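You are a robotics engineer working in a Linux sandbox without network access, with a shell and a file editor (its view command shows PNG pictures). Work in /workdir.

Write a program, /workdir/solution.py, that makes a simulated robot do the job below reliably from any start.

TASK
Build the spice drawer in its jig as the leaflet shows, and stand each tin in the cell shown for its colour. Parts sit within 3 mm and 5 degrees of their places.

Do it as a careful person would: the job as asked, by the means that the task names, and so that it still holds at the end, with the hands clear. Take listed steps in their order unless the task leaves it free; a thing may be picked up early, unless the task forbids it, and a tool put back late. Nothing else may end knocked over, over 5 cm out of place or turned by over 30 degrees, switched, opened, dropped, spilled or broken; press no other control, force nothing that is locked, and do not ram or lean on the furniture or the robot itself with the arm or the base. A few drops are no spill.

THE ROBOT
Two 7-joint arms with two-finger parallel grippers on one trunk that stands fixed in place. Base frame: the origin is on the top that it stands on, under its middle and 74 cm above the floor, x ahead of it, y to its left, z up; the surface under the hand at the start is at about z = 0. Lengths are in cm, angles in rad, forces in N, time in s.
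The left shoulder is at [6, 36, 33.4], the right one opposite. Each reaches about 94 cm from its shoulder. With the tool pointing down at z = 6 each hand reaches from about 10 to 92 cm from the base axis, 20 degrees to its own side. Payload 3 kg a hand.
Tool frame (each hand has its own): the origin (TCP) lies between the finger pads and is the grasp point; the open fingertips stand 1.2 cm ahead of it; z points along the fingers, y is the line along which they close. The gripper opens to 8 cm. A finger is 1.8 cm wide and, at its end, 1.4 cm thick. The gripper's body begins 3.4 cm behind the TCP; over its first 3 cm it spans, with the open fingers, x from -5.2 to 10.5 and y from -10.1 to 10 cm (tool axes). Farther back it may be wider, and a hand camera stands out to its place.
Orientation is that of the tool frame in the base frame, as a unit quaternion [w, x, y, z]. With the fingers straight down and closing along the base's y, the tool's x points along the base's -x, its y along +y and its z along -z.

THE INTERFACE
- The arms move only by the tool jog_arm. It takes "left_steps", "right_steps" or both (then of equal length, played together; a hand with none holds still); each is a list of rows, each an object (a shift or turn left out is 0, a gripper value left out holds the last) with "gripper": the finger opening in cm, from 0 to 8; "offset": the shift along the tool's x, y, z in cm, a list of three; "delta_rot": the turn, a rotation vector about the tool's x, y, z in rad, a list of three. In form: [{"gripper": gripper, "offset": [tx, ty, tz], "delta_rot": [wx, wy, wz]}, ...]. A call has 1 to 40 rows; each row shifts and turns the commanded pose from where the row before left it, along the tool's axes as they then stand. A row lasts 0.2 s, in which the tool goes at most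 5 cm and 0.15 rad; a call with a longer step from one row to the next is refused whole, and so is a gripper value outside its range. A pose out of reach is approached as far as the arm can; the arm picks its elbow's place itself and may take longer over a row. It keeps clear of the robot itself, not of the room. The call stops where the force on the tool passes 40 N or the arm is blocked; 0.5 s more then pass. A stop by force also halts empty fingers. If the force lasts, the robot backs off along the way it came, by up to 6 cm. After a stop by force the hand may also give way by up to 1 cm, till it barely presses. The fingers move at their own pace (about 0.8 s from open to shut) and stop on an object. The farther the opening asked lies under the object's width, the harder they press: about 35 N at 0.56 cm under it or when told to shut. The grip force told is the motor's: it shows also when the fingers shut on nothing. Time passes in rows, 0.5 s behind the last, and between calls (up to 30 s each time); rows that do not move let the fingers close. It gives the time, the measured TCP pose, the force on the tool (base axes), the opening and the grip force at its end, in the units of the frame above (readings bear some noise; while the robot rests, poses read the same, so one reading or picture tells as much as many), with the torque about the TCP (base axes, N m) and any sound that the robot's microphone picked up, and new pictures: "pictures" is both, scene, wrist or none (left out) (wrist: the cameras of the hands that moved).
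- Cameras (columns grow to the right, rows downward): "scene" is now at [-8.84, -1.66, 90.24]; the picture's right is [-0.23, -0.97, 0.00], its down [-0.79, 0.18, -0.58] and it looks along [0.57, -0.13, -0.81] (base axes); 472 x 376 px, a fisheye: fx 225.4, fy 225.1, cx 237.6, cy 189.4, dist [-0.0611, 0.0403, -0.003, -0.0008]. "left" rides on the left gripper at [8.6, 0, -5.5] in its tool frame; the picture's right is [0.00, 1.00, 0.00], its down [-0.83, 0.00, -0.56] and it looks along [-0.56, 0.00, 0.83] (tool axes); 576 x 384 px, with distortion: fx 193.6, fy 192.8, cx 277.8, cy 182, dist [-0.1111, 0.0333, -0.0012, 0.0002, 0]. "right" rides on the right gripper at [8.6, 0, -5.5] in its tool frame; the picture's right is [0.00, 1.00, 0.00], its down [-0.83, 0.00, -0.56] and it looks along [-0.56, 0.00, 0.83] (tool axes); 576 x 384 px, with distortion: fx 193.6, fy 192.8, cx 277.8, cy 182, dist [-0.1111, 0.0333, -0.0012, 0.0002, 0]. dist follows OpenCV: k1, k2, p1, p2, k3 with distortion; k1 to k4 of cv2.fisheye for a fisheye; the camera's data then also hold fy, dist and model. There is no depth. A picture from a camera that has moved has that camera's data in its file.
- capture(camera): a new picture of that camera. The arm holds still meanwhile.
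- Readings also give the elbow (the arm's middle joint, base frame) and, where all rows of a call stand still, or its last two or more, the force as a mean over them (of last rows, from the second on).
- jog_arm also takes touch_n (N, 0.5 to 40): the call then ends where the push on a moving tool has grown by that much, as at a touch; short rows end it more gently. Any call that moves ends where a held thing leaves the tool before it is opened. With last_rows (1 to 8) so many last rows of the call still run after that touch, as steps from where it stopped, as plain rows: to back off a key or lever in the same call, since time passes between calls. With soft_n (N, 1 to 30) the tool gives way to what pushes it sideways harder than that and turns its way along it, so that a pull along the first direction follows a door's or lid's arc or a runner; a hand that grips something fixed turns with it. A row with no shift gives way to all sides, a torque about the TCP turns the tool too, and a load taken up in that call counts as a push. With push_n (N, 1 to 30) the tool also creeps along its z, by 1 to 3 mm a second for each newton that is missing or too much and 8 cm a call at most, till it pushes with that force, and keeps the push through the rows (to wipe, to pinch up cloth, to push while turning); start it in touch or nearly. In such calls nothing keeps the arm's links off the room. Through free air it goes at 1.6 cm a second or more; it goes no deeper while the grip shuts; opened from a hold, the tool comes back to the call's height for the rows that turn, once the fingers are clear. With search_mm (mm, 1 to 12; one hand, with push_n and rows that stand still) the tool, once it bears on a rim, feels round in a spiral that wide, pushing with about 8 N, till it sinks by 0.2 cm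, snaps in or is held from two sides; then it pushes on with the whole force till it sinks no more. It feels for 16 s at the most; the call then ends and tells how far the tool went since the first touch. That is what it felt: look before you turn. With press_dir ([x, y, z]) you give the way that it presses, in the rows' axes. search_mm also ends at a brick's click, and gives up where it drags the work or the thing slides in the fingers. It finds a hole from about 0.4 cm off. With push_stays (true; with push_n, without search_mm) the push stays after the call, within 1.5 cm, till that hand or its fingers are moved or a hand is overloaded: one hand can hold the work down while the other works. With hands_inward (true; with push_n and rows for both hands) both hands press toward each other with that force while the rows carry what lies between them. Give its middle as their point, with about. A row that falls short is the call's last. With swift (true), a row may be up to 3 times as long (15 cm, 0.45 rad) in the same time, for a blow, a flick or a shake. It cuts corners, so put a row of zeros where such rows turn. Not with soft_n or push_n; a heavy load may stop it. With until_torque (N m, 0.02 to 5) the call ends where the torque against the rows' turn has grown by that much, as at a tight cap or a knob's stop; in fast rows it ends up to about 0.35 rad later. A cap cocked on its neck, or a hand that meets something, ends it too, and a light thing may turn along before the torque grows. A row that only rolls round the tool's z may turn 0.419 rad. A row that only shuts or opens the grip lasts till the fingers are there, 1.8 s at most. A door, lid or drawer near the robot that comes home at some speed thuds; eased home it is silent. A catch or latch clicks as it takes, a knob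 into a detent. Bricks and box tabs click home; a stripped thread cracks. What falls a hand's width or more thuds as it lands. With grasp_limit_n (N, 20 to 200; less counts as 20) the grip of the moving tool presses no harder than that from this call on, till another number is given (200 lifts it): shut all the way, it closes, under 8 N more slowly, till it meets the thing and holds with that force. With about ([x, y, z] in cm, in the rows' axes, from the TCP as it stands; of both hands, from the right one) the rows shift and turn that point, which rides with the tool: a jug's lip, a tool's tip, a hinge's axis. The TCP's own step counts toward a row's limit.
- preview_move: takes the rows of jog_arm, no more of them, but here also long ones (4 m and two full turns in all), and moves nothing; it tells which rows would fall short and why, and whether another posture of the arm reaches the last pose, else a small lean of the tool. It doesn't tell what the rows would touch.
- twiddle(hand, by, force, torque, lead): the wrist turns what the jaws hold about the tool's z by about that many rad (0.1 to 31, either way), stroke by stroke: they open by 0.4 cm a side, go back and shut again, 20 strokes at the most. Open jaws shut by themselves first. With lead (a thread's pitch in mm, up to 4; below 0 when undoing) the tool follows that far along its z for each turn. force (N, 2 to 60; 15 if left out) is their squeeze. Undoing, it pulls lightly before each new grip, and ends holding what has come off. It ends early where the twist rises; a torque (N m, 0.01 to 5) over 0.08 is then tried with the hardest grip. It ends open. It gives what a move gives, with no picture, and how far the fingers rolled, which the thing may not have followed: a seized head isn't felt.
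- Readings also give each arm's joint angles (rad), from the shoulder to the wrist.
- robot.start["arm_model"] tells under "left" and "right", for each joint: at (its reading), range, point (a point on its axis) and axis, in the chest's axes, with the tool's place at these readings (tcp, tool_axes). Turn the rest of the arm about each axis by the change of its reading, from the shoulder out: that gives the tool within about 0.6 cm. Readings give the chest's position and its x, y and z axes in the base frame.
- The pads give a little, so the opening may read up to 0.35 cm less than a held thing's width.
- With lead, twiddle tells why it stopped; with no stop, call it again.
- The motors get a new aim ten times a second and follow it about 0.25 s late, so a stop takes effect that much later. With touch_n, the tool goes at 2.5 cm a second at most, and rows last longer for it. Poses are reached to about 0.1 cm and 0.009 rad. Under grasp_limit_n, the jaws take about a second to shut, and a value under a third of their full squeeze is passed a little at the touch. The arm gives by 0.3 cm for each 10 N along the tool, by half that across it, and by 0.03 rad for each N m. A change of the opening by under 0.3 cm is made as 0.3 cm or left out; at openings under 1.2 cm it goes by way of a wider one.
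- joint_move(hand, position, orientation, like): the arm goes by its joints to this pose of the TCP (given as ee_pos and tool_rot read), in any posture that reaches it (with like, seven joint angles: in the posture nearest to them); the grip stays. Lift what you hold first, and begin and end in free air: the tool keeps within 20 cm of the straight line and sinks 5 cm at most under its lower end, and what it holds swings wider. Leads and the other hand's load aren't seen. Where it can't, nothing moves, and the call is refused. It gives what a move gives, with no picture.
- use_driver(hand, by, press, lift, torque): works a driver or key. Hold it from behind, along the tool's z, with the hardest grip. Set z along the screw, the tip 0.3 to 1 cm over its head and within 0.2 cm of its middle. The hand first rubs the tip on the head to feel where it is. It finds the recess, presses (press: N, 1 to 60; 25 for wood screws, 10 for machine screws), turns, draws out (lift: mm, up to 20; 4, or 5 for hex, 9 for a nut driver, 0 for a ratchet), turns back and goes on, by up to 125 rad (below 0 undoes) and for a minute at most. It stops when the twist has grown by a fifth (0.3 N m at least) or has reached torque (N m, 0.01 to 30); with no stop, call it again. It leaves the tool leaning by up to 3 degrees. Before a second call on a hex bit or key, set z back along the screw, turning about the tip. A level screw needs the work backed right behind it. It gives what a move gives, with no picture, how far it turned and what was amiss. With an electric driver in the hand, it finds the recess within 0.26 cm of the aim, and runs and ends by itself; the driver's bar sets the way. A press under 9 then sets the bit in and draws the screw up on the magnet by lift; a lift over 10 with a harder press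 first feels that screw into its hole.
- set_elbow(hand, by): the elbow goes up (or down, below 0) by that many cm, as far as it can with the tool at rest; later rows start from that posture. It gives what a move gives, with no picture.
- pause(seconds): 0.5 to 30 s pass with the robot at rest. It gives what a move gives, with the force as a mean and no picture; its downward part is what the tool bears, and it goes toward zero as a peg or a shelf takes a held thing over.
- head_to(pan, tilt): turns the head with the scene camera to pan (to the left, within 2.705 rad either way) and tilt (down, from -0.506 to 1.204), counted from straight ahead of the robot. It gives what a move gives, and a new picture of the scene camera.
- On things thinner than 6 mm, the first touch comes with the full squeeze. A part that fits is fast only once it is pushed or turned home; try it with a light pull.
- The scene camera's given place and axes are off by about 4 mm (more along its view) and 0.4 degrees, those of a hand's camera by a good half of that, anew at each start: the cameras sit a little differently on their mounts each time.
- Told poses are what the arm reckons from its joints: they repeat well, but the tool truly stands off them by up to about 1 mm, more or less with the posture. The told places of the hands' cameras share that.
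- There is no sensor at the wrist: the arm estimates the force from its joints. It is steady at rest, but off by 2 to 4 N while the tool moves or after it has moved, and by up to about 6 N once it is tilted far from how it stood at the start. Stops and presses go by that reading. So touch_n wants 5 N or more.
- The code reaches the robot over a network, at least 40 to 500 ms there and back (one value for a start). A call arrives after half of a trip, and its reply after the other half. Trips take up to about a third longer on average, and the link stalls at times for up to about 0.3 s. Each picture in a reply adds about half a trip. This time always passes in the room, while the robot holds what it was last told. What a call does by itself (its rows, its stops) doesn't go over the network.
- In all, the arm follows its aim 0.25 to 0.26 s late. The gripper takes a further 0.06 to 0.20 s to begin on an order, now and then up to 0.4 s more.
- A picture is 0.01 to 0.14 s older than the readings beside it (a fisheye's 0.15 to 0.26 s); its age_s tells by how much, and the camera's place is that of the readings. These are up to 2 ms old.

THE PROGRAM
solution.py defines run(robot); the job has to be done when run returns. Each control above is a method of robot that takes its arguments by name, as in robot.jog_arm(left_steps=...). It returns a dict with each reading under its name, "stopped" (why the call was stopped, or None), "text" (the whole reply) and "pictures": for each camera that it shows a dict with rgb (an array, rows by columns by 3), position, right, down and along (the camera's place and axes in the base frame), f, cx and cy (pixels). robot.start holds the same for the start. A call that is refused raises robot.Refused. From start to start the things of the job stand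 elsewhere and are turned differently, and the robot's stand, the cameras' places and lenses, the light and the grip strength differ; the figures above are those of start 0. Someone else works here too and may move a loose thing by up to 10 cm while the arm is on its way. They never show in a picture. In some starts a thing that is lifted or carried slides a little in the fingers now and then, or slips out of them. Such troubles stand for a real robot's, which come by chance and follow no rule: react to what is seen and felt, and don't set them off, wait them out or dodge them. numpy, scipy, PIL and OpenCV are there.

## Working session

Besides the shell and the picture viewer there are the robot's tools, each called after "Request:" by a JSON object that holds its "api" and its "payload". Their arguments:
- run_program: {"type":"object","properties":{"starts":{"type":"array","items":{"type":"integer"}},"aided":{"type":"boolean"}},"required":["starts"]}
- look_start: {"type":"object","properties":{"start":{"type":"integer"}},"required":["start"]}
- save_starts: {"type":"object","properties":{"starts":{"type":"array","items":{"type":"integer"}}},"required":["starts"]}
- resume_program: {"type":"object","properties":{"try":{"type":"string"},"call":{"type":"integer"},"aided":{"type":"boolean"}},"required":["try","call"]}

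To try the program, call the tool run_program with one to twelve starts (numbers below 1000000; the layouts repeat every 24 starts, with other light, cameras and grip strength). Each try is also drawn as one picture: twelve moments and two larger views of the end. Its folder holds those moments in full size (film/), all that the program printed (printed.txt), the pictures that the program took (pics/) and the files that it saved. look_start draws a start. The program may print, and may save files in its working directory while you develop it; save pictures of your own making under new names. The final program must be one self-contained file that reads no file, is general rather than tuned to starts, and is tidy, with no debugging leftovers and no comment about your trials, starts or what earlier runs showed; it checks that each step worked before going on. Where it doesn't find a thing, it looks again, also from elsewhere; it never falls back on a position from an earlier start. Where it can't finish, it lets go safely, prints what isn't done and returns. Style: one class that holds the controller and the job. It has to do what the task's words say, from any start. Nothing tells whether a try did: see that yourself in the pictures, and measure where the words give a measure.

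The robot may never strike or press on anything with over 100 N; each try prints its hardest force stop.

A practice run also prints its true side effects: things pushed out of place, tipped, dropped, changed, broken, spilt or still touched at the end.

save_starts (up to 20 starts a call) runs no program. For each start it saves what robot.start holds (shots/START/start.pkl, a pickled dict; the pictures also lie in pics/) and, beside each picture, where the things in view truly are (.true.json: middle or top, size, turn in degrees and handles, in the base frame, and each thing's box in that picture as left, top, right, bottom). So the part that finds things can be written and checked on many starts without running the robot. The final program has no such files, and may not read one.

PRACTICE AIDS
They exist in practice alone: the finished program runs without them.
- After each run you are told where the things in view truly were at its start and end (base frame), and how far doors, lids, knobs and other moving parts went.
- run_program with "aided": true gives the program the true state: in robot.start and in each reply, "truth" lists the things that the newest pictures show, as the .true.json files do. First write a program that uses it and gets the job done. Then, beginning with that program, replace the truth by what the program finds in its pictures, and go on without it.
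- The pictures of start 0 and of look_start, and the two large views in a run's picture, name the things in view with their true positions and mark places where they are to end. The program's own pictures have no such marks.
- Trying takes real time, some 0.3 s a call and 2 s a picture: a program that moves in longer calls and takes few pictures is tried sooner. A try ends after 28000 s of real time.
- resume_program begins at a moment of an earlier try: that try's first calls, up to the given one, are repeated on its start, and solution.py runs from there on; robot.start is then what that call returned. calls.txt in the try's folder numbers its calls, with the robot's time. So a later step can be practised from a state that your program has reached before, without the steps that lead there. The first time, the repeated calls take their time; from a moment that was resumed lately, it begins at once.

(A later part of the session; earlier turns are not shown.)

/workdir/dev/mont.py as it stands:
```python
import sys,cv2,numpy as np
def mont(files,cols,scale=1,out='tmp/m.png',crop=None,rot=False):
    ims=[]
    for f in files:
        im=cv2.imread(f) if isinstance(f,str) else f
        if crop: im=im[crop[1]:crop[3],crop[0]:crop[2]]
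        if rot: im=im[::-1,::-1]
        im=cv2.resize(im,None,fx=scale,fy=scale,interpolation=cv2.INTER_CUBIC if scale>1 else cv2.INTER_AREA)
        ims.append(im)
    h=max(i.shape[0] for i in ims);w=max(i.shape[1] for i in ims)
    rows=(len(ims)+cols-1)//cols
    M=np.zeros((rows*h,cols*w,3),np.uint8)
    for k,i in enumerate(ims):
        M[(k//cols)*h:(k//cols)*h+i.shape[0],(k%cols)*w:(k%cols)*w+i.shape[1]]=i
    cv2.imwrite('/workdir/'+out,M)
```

Request:
{"api": "run_program", "payload": {"starts": [6]}}

```text
start 6: the program ran to its end; ended at 143 s after 64 calls; force stops 8, the hardest at 61 N; side effects: none; picture: runs/004_start6/film.png
truly, at the start (base frame, cm): drawer side middle [37.1, 18.5, 3.2], turned 0.0 degrees; drawer side middle [37.1, 22.2, 3.2], turned 0.0 degrees; drawer back middle [37.5, 25.9, 3.2], turned 0.0 degrees; long divider middle [37.5, 29.6, 2.4], turned 0.0 degrees; long divider middle [37.5, 33.3, 2.4], turned 0.0 degrees; short divider middle [29.0, 37.0, 2.4], turned 0.0 degrees; short divider middle [29.0, 40.7, 2.4], turned 0.0 degrees; short divider middle [45.9, 37.0, 2.4], turned 0.0 degrees; short divider middle [45.9, 40.7, 2.4], turned 0.0 degrees; paprika tin middle [37.5, -55.6, 3.5], turned 14.0 degrees; sage tin middle [48.4, -52.8, 3.5], turned 61.0 degrees; turmeric tin middle [9.8, -10.8, 3.5], turned 91.0 degrees; pepper tin middle [41.3, -32.2, 3.5], turned -156.0 degrees; mace tin middle [22.1, -47.5, 3.5], turned 97.0 degrees; juniper tin middle [20.7, -30.0, 3.5], turned -160.0 degrees; salt tin middle [29.1, -25.1, 3.5], turned -96.0 degrees
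truly, at the end (base frame, cm): drawer side middle [40.2, 18.5, 3.2], turned 0.0 degrees; drawer side middle [37.1, 22.1, 3.2], turned 0.0 degrees; drawer back middle [37.5, 25.9, 3.2], turned 0.0 degrees; long divider middle [37.5, 29.6, 2.4], turned 0.0 degrees; long divider middle [37.5, 33.3, 2.4], turned 0.0 degrees; short divider middle [29.0, 37.0, 2.4], turned 0.0 degrees; short divider middle [29.0, 40.7, 2.4], turned 0.0 degrees; short divider middle [45.9, 37.0, 2.4], turned 0.0 degrees; short divider middle [45.9, 40.7, 2.4], turned 0.0 degrees; sage tin middle [48.4, -52.8, 3.5], turned 61.0 degrees; turmeric tin middle [9.8, -10.8, 3.5], turned 91.0 degrees; pepper tin middle [41.3, -32.2, 3.5], turned -156.0 degrees; mace tin middle [22.1, -47.5, 3.5], turned 97.0 degrees; juniper tin middle [20.7, -30.0, 3.5], turned -160.0 degrees; salt tin middle [29.1, -25.1, 3.5], turned -96.0 degrees; cloves tin middle [49.3, -33.8, 3.5], turned -171.0 degrees
chest position: [0.0, -0.01, 33.39]
chest axes: [[1.0, 0.0, 0.0], [0.0, 1.0, 0.0], [0.0, 0.0, 1.0]]
head pan, tilt: [0.082, 0.956]
stops so far: 8, the hardest at 61 N
stopped in row 22 (left hand): the force on the tool changed by as much as was asked; the commanded pose now lies on the row's line, as far along as the tool got
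left go [40.  -3.   4.5] err [-0.1  -0.05  0.09] [-0.002  0.    -0.004] t 113.4 F [-1.2, 0.4, -0.3] w 4.0
left go [40.  -3.   4.5] err [ 0.02  0.   -0.01] [ 0.     0.    -0.004] t 116.2 F [-1.2, 0.3, -0.1] w 8.0
STOPPED stopped in row 25 (left hand): the force on the tool changed by as much as was asked; the commanded pose now lies on the row's line, as far along as the tool got
left go [40.  -3.   0.5] err [ 0.14 -0.01  1.75] [ 0.     0.006 -0.004] t 122.1 F [0.3, 0.4, 1.2] w 8.0
time_s: 122.1
left_ee_pos: [40.14, -3.01, 2.25]
left_tool_rot: [-0.003, 0.002, 1.0, 0.0]
left_wrist_force: [0.3, 0.4, 1.2]
left_torque: [-0.1, 0.11, 0.09]
left_width: 8.0
left_grasp_force: 0.2
left_joint angles: [-1.218, -0.955, 2.149, 2.182, 1.265, 0.806, 0.052]
left_elbow: [2.68, 6.98, 48.0]
right_ee_pos: [45.01, -40.0, 29.97]
right_tool_rot: [-0.001, 0.0, 1.0, 0.0]
right_wrist_force: [-0.5, -1.4, -0.4]
right_torque: [0.18, 0.02, -0.04]
right_width: 8.0
right_grasp_force: 0.0
right_joint angles: [-0.003, -0.44, -0.096, 2.608, -0.049, 0.976, -0.063]
right_elbow: [0.0, -36.81, 65.51]
left joints allow a turn about the tool's z of: [4.189, 0.0]
chest position: [0.0, -0.01, 33.39]
chest axes: [[1.0, 0.0, 0.0], [0.0, 1.0, 0.0], [0.0, 0.0, 1.0]]
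head pan, tilt: [0.082, 0.956]
stops so far: 8, the hardest at 61 N
stopped in row 25 (left hand): the force on the tool changed by as much as was asked; the commanded pose now lies on the row's line, as far along as the tool got
left go [40.  -3.   4.5] err [-0.12  0.   -0.04] [ 0.    -0.004  0.006] t 123.2 F [-0.2, -0.4, -0.9] w 8.0
left go [40. -3. 12.] err [-0.03  0.05  0.1 ] [ 0.    -0.004 -0.002] t 124.6 F [-0.1, -0.9, -0.3] w 8.0
left go [40. 10. 14.] err [ 0.02 -0.02 -0.05] [ 0.0028  0.0057 -0.0028] t 127.9 F [-1.7, -0.5, -0.2] w 2.44
right go [ 46.08 -18.92  16.5 ] err [-0.08  0.02 -0.07] [ 0.0008 -0.0018  0.0005] t 130.4 F [0.9, -0.5, 0.3] w 8.0
   q [0.311, -0.031, 0.094, 2.611, 0.005, 0.56, -0.384] [12.58, -33.09, 65.19]
right go [40.   -1.8  14.43] err [0.09 0.07 0.11] [ 0.0009  0.0004 -0.0013] t 134.4 F [1.2, -1.3, -0.7] w 8.0
   q [1.347, 0.134, -0.572, 2.524, 1.511, 0.487, -2.159] [12.79, -26.18, 63.8]
```

```bash
cd /workdir; grep -v -E '^(right_|left_[a-z]|chest|head|time_s)' runs/004_start6/printed.txt | cut -c1-900
```

```text
right go [ 45. -40.  30.] err [-0.1  -0.08  0.  ] [ 0.004 -0.002  0.   ] t 2.1 F [2.2, 0.4, 0.5] w 8.0
right joints allow a turn about the tool's z of: [2.967, -4.363]
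{'stopped': None, 'text': "left hand would fall short: row 15 (row 15: the arm would meet the robot's body; short by 2.3 cm and 0.14 rad; another posture of the arm reaches the last pose)", 'left hand would fall short': "row 15 (row 15: the arm would meet the robot's body; short by 2.3 cm and 0.14 rad; another posture of the arm reaches the last pose)", 'pictures': {}}
left go [42.47 -3.7  15.38] err [ 0.   -0.02  0.05] [ 0.0039  0.0012 -0.0009] t 6.2 F [0.0, -0.1, -0.7] w 8.0
   q [0.403, 0.414, 0.36, 1.997, 0.171, 1.087, 0.653] [22.99, 25.61, 59.2]
left go [35.47 11.    6.38] err [ 0.04 -0.06 -0.15] [-0.0004  0.0012 -0.002 ] t 9.1 F [-0.6, 0.2, -0.4] w 8.0
   q [0.284, 0.293, 0.325, 2.506, 0.232, 0.733, 0.41] [21.2, 28.8, 61.41]
left go [33.88 11.    5.46] err [ 0.02 -0.06  0.11] [-0.004  -0.0032  0.0005] t 10.8 F [-1.1, 0.4, -0.7] w 8.0
   q [0.349, 0.234, 0.328, 2.653, 0.194, 0.476, 0.494] [19.1, 28.41, 62.29]
left go [49.51 11.    4.09] err [-0.02  0.03 -0.08] [ 0.0018  0.0077 -0.0022] t 12.8 F [-1.0, -0.5, -1.0] w 8.0
   q [0.328, 0.483, 0.166, 2.251, 0.009, 0.574, 0.471] [26.29, 27.71, 57.58]
left go [39.05 11.    5.26] err [ 0.05 -0.08 -0.03] [-0.0012 -0.0103  0.0026] t 14.7 F [-0.1, -0.5, -0.7] w 8.0
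   q [0.223, 0.494, 0.291, 2.231, 0.22, 1.054, 0.358] [26.81, 28.81, 57.51]
left go [ 33.88 -18.5    5.46] err [-0.03  0.   -0.03] [ 0.004   0.005  -0.0005] t 17.6 F [-0.8, 0.7, -1.2] w 8.0
   q [0.773, 0.695, 0.297, 1.847, 0.051, 0.77, 0.981] [23.11, 15.91, 52.59]
left go [ 49.51 -18.5    4.09] err [-0.    0.04 -0.01] [-0.0018 -0.0043  0.0022] t 20.3 F [-0.8, 0.0, -0.5] w 8.0
   q [0.717, 0.916, 0.194, 1.44, -0.03, 0.908, 0.866] [27.6, 15.1, 46.19]
left go [ 39.05 -18.5    5.26] err [0.01 0.02 0.12] [-0.005   0.0023  0.0039] t 22.3 F [-0.6, 0.9, -1.1] w 8.0
   q [0.592, 0.969, 0.386, 1.408, 0.225, 1.271, 0.777] [29.51, 16.49, 45.0]
left go [37.   -9.17 15.38] err [ 0.03 -0.03  0.04] [ 0.0056  0.0012 -0.0055] t 25.9 F [-0.1, -1.1, -0.7] w 8.0
   q [0.592, 0.496, 0.492, 1.887, -0.454, 1.258, -0.258] [21.61, 20.78, 57.7]
left go [ 29.   -18.88   6.46] err [ 0.05 -0.05 -0.02] [-0.0038  0.003  -0.001 ] t 28.5 F [-0.5, 0.0, 0.1] w 8.0
   q [0.745, 0.726, 0.497, 1.801, -0.506, 0.997, -0.056] [22.72, 15.21, 52.19]
STOPPED stopped in row 3 (left hand): the force on the tool passed its limit at 42 N (the readings are from after the stop); the commanded pose is now the measured one
left go [ 44.   -18.88   5.46] err [-12.    -0.18   0.63] [ 0.0036  0.0231 -0.0127] t 30.2 F [-3.5, -0.1, 0.5] w 8.0
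   q [0.726, 0.766, 0.483, 1.733, -0.501, 1.028, -0.126] [23.81, 15.11, 51.1]
STOPPED stopped in row 3 (left hand): the force on the tool passed its limit at 45 N (the readings are from after the stop); the commanded pose is now the measured one
left go [44.    7.12  5.46] err [-12.02 -24.13   0.92] [-0.0122  0.0241 -0.0097] t 31.8 F [-5.1, -1.1, 0.5] w 8.0
   q [0.686, 0.71, 0.489, 1.831, -0.496, 0.972, -0.129] [23.71, 16.5, 52.61]
left go [29.    7.12  6.46] err [ 0.02  0.05 -0.  ] [ 0.002   0.0063 -0.0049] t 34.5 F [-1.0, -0.7, 0.0] w 8.0
   q [0.394, 0.216, 0.489, 2.646, -0.501, 0.572, -0.232] [17.3, 27.09, 62.68]
STOPPED stopped in row 12 (left hand): the force on the tool passed its limit at 45 N (the readings are from after the stop); the commanded pose is now the measured one
left go [29.91 -0.    9.77] err [-0.69  2.28 -0.79] [0.0647 0.016  0.5626] t 37.9 F [-0.5, -1.6, 0.5] w 8.0
   q [0.255, 0.192, 0.667, 2.63, -0.494, 0.464, -1.211] [16.71, 27.9, 63.2]
STOPPED stopped in row 5 (left hand): the force on the tool passed its limit at 40 N (the readings are from after the stop); the commanded pose is now the measured one
left go [38.  -8.6 14.5] err [-6.81  7.32 -3.69] [ 0.0839  0.026  -0.7424] t 39.8 F [-0.5, -1.4, -0.4] w 8.0
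   q [0.279, 0.227, 0.668, 2.508, -0.379, 0.555, -1.042] [17.5, 27.4, 62.71]
left go [37.5  37.49 11.09] err [ 0.   -0.05  0.04] [-0.0018  0.0009 -0.0099] t 43.1 F [0.0, 0.0, -0.9] w 8.0
   q [-0.298, -0.159, 0.269, 2.974, -0.403, 0.339, -1.232] [9.39, 34.81, 65.87]
left go [29.  38.4  7.5] err [ 2.06 -0.24  0.75] [0.0424 0.     0.0057] t 47.5 F [0.4, -0.7, -0.2] w 8.0
   q [-1.107, -1.005, 1.672, 3.032, 1.573, 0.962, -2.525] [1.2, 8.09, 49.7]
left go [46.  38.4  7.5] err [-0.04 -0.07 -0.06] [-0.      0.0028  0.0014] t 50.2 F [-0.5, -0.1, -1.2] w 8.0
   q [-1.625, -1.068, 1.794, 2.581, 1.463, 1.033, -2.545] [15.61, 7.9, 47.0]
left go [37.5  22.53 13.38] err [ 0.    0.07 -0.02] [ 0.0001 -0.0055 -0.0012] t 53.6 F [-1.0, -0.9, 1.0] w 8.0
   q [-0.826, -0.995, 1.628, 2.71, 0.84, 0.946, -1.6] [-6.1, 10.81, 50.2]
left go [42.97 28.   13.38] err [0.04 0.   0.04] [-0.0048  0.0012 -0.003 ] t 57.2 F [-0.4, -0.9, -0.8] w 8.0
   q [-1.482, -0.993, 1.655, 2.405, 0.956, 1.468, -0.565] [11.81, 8.5, 50.09]
left go [32.88 22.    6.46] err [0.32 0.11 0.68] [-0.0168 -0.0151  0.0103] t 59.2 F [6.2, 3.4, 19.6] w 7.96
   q [-1.028, -0.93, 1.726, 2.749, 1.309, 1.154, -0.468] [-0.47, 9.4, 51.32]
STOPPED stopped in row 2 (left hand): the force on the tool passed its limit at 40 N (the readings are from after the stop); the commanded pose is now the measured one
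left go [29.51 28.    7.09] err [ 2.96 -5.1  -0.  ] [-0.0276  0.0702  0.0064] t 60.7 F [-1.5, 0.2, 0.0] w 8.0
   q [-1.012, -0.92, 1.716, 2.78, 1.321, 1.143, -0.496] [-0.8, 9.71, 51.6]
STOPPED stopped in row 3 (left hand): the force on the tool passed its limit at 40 N (the readings are from after the stop); the commanded pose is now the measured one
left go [50.88 22.    6.46] err [-12.84   0.6    0.66] [-0.0201 -0.0131  0.0006] t 62.4 F [-1.3, 1.0, -0.7] w 8.0
   q [-1.218, -0.951, 1.773, 2.621, 1.26, 1.169, -0.511] [4.39, 8.19, 50.4]
STOPPED stopped in row 4 (left hand): the force on the tool passed its limit at 61 N (the readings are from after the stop); the commanded pose is now the measured one
left go [50.88 36.    5.46] err [-7.89 -9.73  1.1 ] [-0.0634  0.0192 -0.0219] t 64.5 F [-1.0, -4.3, 0.0] w 8.0
   q [-1.491, -0.97, 1.834, 2.487, 1.213, 1.211, -0.649] [11.79, 8.22, 49.5]
STOPPED stopped in row 2 (left hand): the force on the tool passed its limit at 44 N (the readings are from after the stop); the commanded pose is now the measured one
left go [33.88 36.    5.46] err [ 7.84 -9.73  1.02] [-0.0764  0.0175 -0.0283] t 66.0 F [0.1, -3.4, -0.2] w 8.0
   q [-1.461, -0.949, 1.827, 2.527, 1.225, 1.197, -0.665] [11.0, 8.41, 50.1]
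left go [40.27 21.6   9.77] err [-0.02  0.09 -0.  ] [ 0.0009 -0.0011  0.002 ] t 69.2 F [-2.1, 0.3, -0.2] w 8.0
   q [-1.082, -1.0, 1.674, 2.684, 1.442, 1.089, 0.651] [0.6, 8.2, 49.7]
left go [40. -3. 12.] err [-0.04 -0.1   0.07] [ 0.002  0.002 -0.006] t 72.1 F [0.0, 0.5, -0.9] w 8.0
6 6.0 0.0 73.6
4 4.0 0.1 75.1
3 3.0 0.1 76.6
2.4 2.4 0.0 78.2
1.8 1.8 0.0 79.7
1.2 1.2 0.0 81.2
0.6 0.6 0.0 82.7
0 0.0 18.2 84.2
left go [40.  -3.   4.5] err [ 0.08  0.04 -0.01] [-0.002  0.002 -0.002] t 87.0 F [-0.6, -0.7, 0.3] w 0.0
STOPPED stopped in row 27 (left hand): the force on the tool changed by as much as was asked; the commanded pose now lies on the row's line, as far along as the tool got
left go [40.  -3.   0.5] err [0.12 0.05 1.67] [-0.002  0.014 -0.002] t 93.3 F [0.9, -1.7, 0.1] w 0.0
left joints allow a turn about the tool's z of: [4.189, -0.175]
stops so far: 8, the hardest at 61 N
stopped in row 27 (left hand): the force on the tool changed by as much as was asked; the commanded pose now lies on the row's line, as far along as the tool got
left go [40.  -3.   4.5] err [-0.13  0.04  0.01] [ 0.002 -0.016 -0.002] t 94.5 F [-0.7, -1.9, -0.8] w 0.0
left go [40.  -3.   4.5] err [-0.04 -0.1   0.08] [ 0.     0.002 -0.002] t 97.1 F [-0.7, -0.4, -1.4] w 2.0
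STOPPED stopped in row 26 (left hand): the force on the tool changed by as much as was asked; the commanded pose now lies on the row's line, as far along as the tool got
left go [40.  -3.   0.5] err [ 0.04 -0.06  1.79] [-0.002  0.01  -0.002] t 103.3 F [-0.1, 0.1, -0.5] w 2.0
left joints allow a turn about the tool's z of: [4.189, -0.175]
stops so far: 8, the hardest at 61 N
stopped in row 26 (left hand): the force on the tool changed by as much as was asked; the commanded pose now lies on the row's line, as far along as the tool got
left go [40.  -3.   4.5] err [-0.04  0.06 -0.06] [ 0.    -0.004  0.004] t 104.4 F [-0.8, 0.0, -1.3] w 2.0
left go [40.  -3.   4.5] err [-0.04 -0.05  0.01] [ 0.    -0.004  0.004] t 106.9 F [-0.4, 0.3, -1.2] w 4.0
STOPPED stopped in row 22 (left hand): the force on the tool changed by as much as was asked; the commanded pose now lies on the row's line, as far along as the tool got
left go [40.  -3.   0.5] err [0.02 0.   2.02] [ 0.     0.    -0.004] t 112.3 F [0.2, 0.1, 0.8] w 4.0
left joints allow a turn about the tool's z of: [4.189, -0.175]
stops so far: 8, the hardest at 61 N
stopped in row 22 (left hand): the force on the tool changed by as much as was asked; the commanded pose now lies on the row's line, as far along as the tool got
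left go [40.  -3.   4.5] err [-0.1  -0.05  0.09] [-0.002  0.    -0.004] t 113.4 F [-1.2, 0.4, -0.3] w 4.0
left go [40.  -3.   4.5] err [ 0.02  0.   -0.01] [ 0.     0.    -0.004] t 116.2 F [-1.2, 0.3, -0.1] w 8.0
STOPPED stopped in row 25 (left hand): the force on the tool changed by as much as was asked; the commanded pose now lies on the row's line, as far along as the tool got
left go [40.  -3.   0.5] err [ 0.14 -0.01  1.75] [ 0.     0.006 -0.004] t 122.1 F [0.3, 0.4, 1.2] w 8.0
left joints allow a turn about the tool's z of: [4.189, 0.0]
stops so far: 8, the hardest at 61 N
stopped in row 25 (left hand): the force on the tool changed by as much as was asked; the commanded pose now lies on the row's line, as far along as the tool got
left go [40.  -3.   4.5] err [-0.12  0.   -0.04] [ 0.    -0.004  0.006] t 123.2 F [-0.2, -0.4, -0.9] w 8.0
left go [40. -3. 12.] err [-0.03  0.05  0.1 ] [ 0.    -0.004 -0.002] t 124.6 F [-0.1, -0.9, -0.3] w 8.0
left go [40. 10. 14.] err [ 0.02 -0.02 -0.05] [ 0.0028  0.0057 -0.0028] t 127.9 F [-1.7, -0.5, -0.2] w 2.44
right go [ 46.08 -18.92  16.5 ] err [-0.08  0.02 -0.07] [ 0.0008 -0.0018  0.0005] t 130.4 F [0.9, -0.5, 0.3] w 8.0
   q [0.311, -0.031, 0.094, 2.611, 0.005, 0.56, -0.384] [12.58, -33.09, 65.19]
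right go [40.   -1.8  14.43] err [0.09 0.07 0.11] [ 0.0009  0.0004 -0.0013] t 134.4 F [1.2, -1.3, -0.7] w 8.0
   q [1.347, 0.134, -0.572, 2.524, 1.511, 0.487, -2.159] [12.79, -26.18, 63.8]
```

View /workdir/runs/004_start6/film.png

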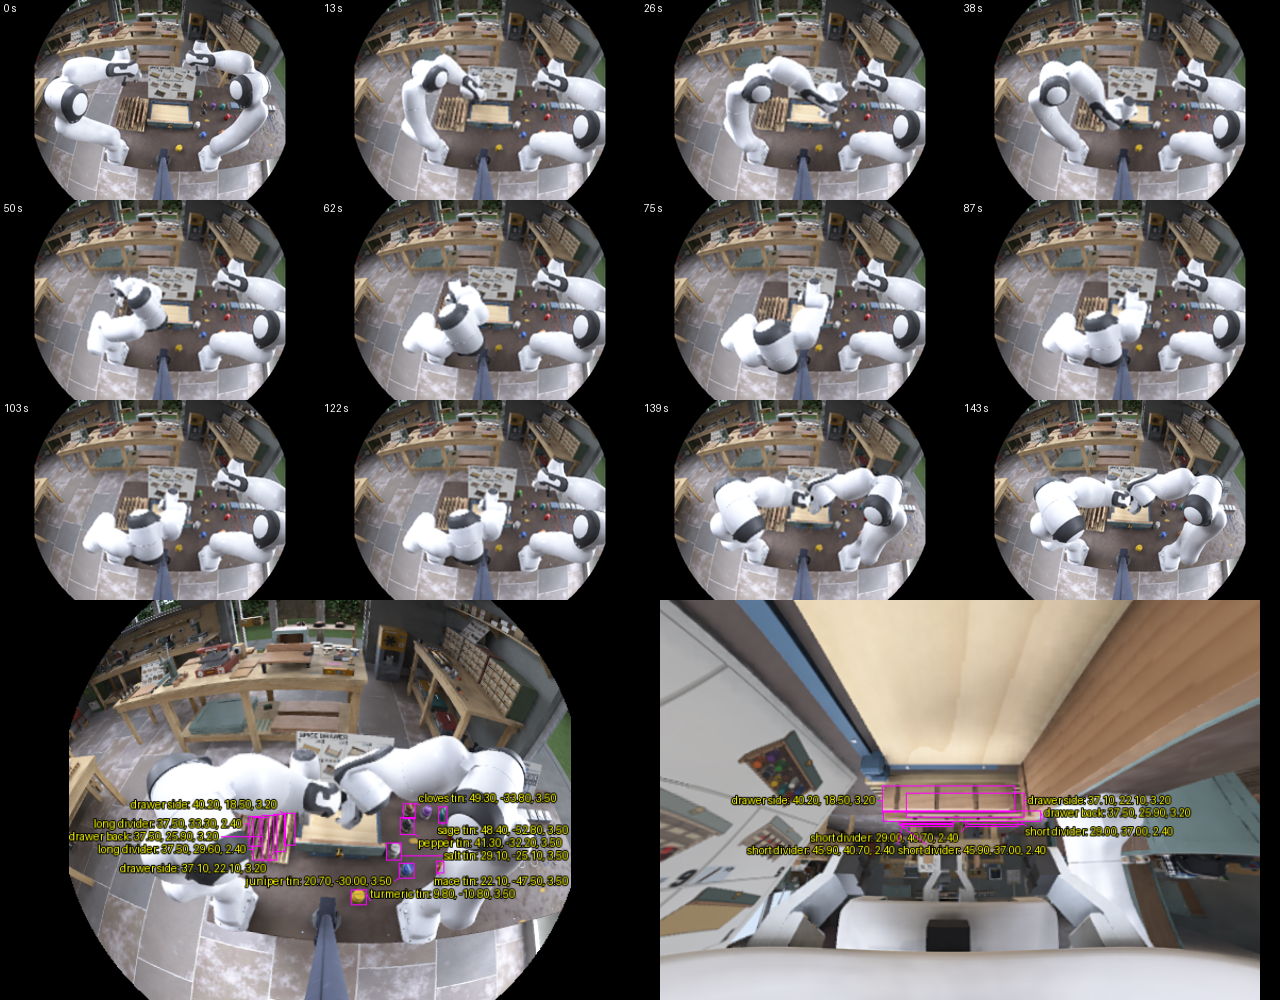

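```bash
cd /workdir; ls runs/004_start6/pics/*.png | xargs -n1 basename | tr '\n' ' '; python3 -c "
import sys,glob; sys.path.insert(0,'dev')
from mont import *
F=sorted(glob.glob('runs/004_start6/pics/*_left.png'))[1:]
mont(F[0:9],3,1.15,'tmp/m1.png',rot=True)
mont(F[9:18],3,1.15,'tmp/m2.png',rot=True)
mont(F[18:27],3,1.15,'tmp/m3.png',rot=True)
G=sorted(glob.glob('runs/004_start6/pics/*_right.png'))[1:]
mont(F[27:35:2]+G,3,1.15,'tmp/m4.png',rot=True)
"
```

```text
000_left.png 000_right.png 000_scene.png 003_left.png 005_left.png 006_left.png 007_left.png 009_left.png 010_left.png 011_left.png 013_left.png 014_left.png 016_left.png 017_left.png 018_left.png 020_left.png 021_left.png 023_left.png 024_left.png 026_left.png 027_left.png 029_left.png 030_left.png 032_left.png 033_left.png 034_left.png 036_left.png 037_left.png 038_left.png 040_left.png 041_left.png 042_left.png 044_left.png 045_left.png 046_left.png 047_left.png 049_left.png 050_left.png 074_right.png 076_right.png 078_right.png 081_right.png 083_right.png 084_scene.png 
```

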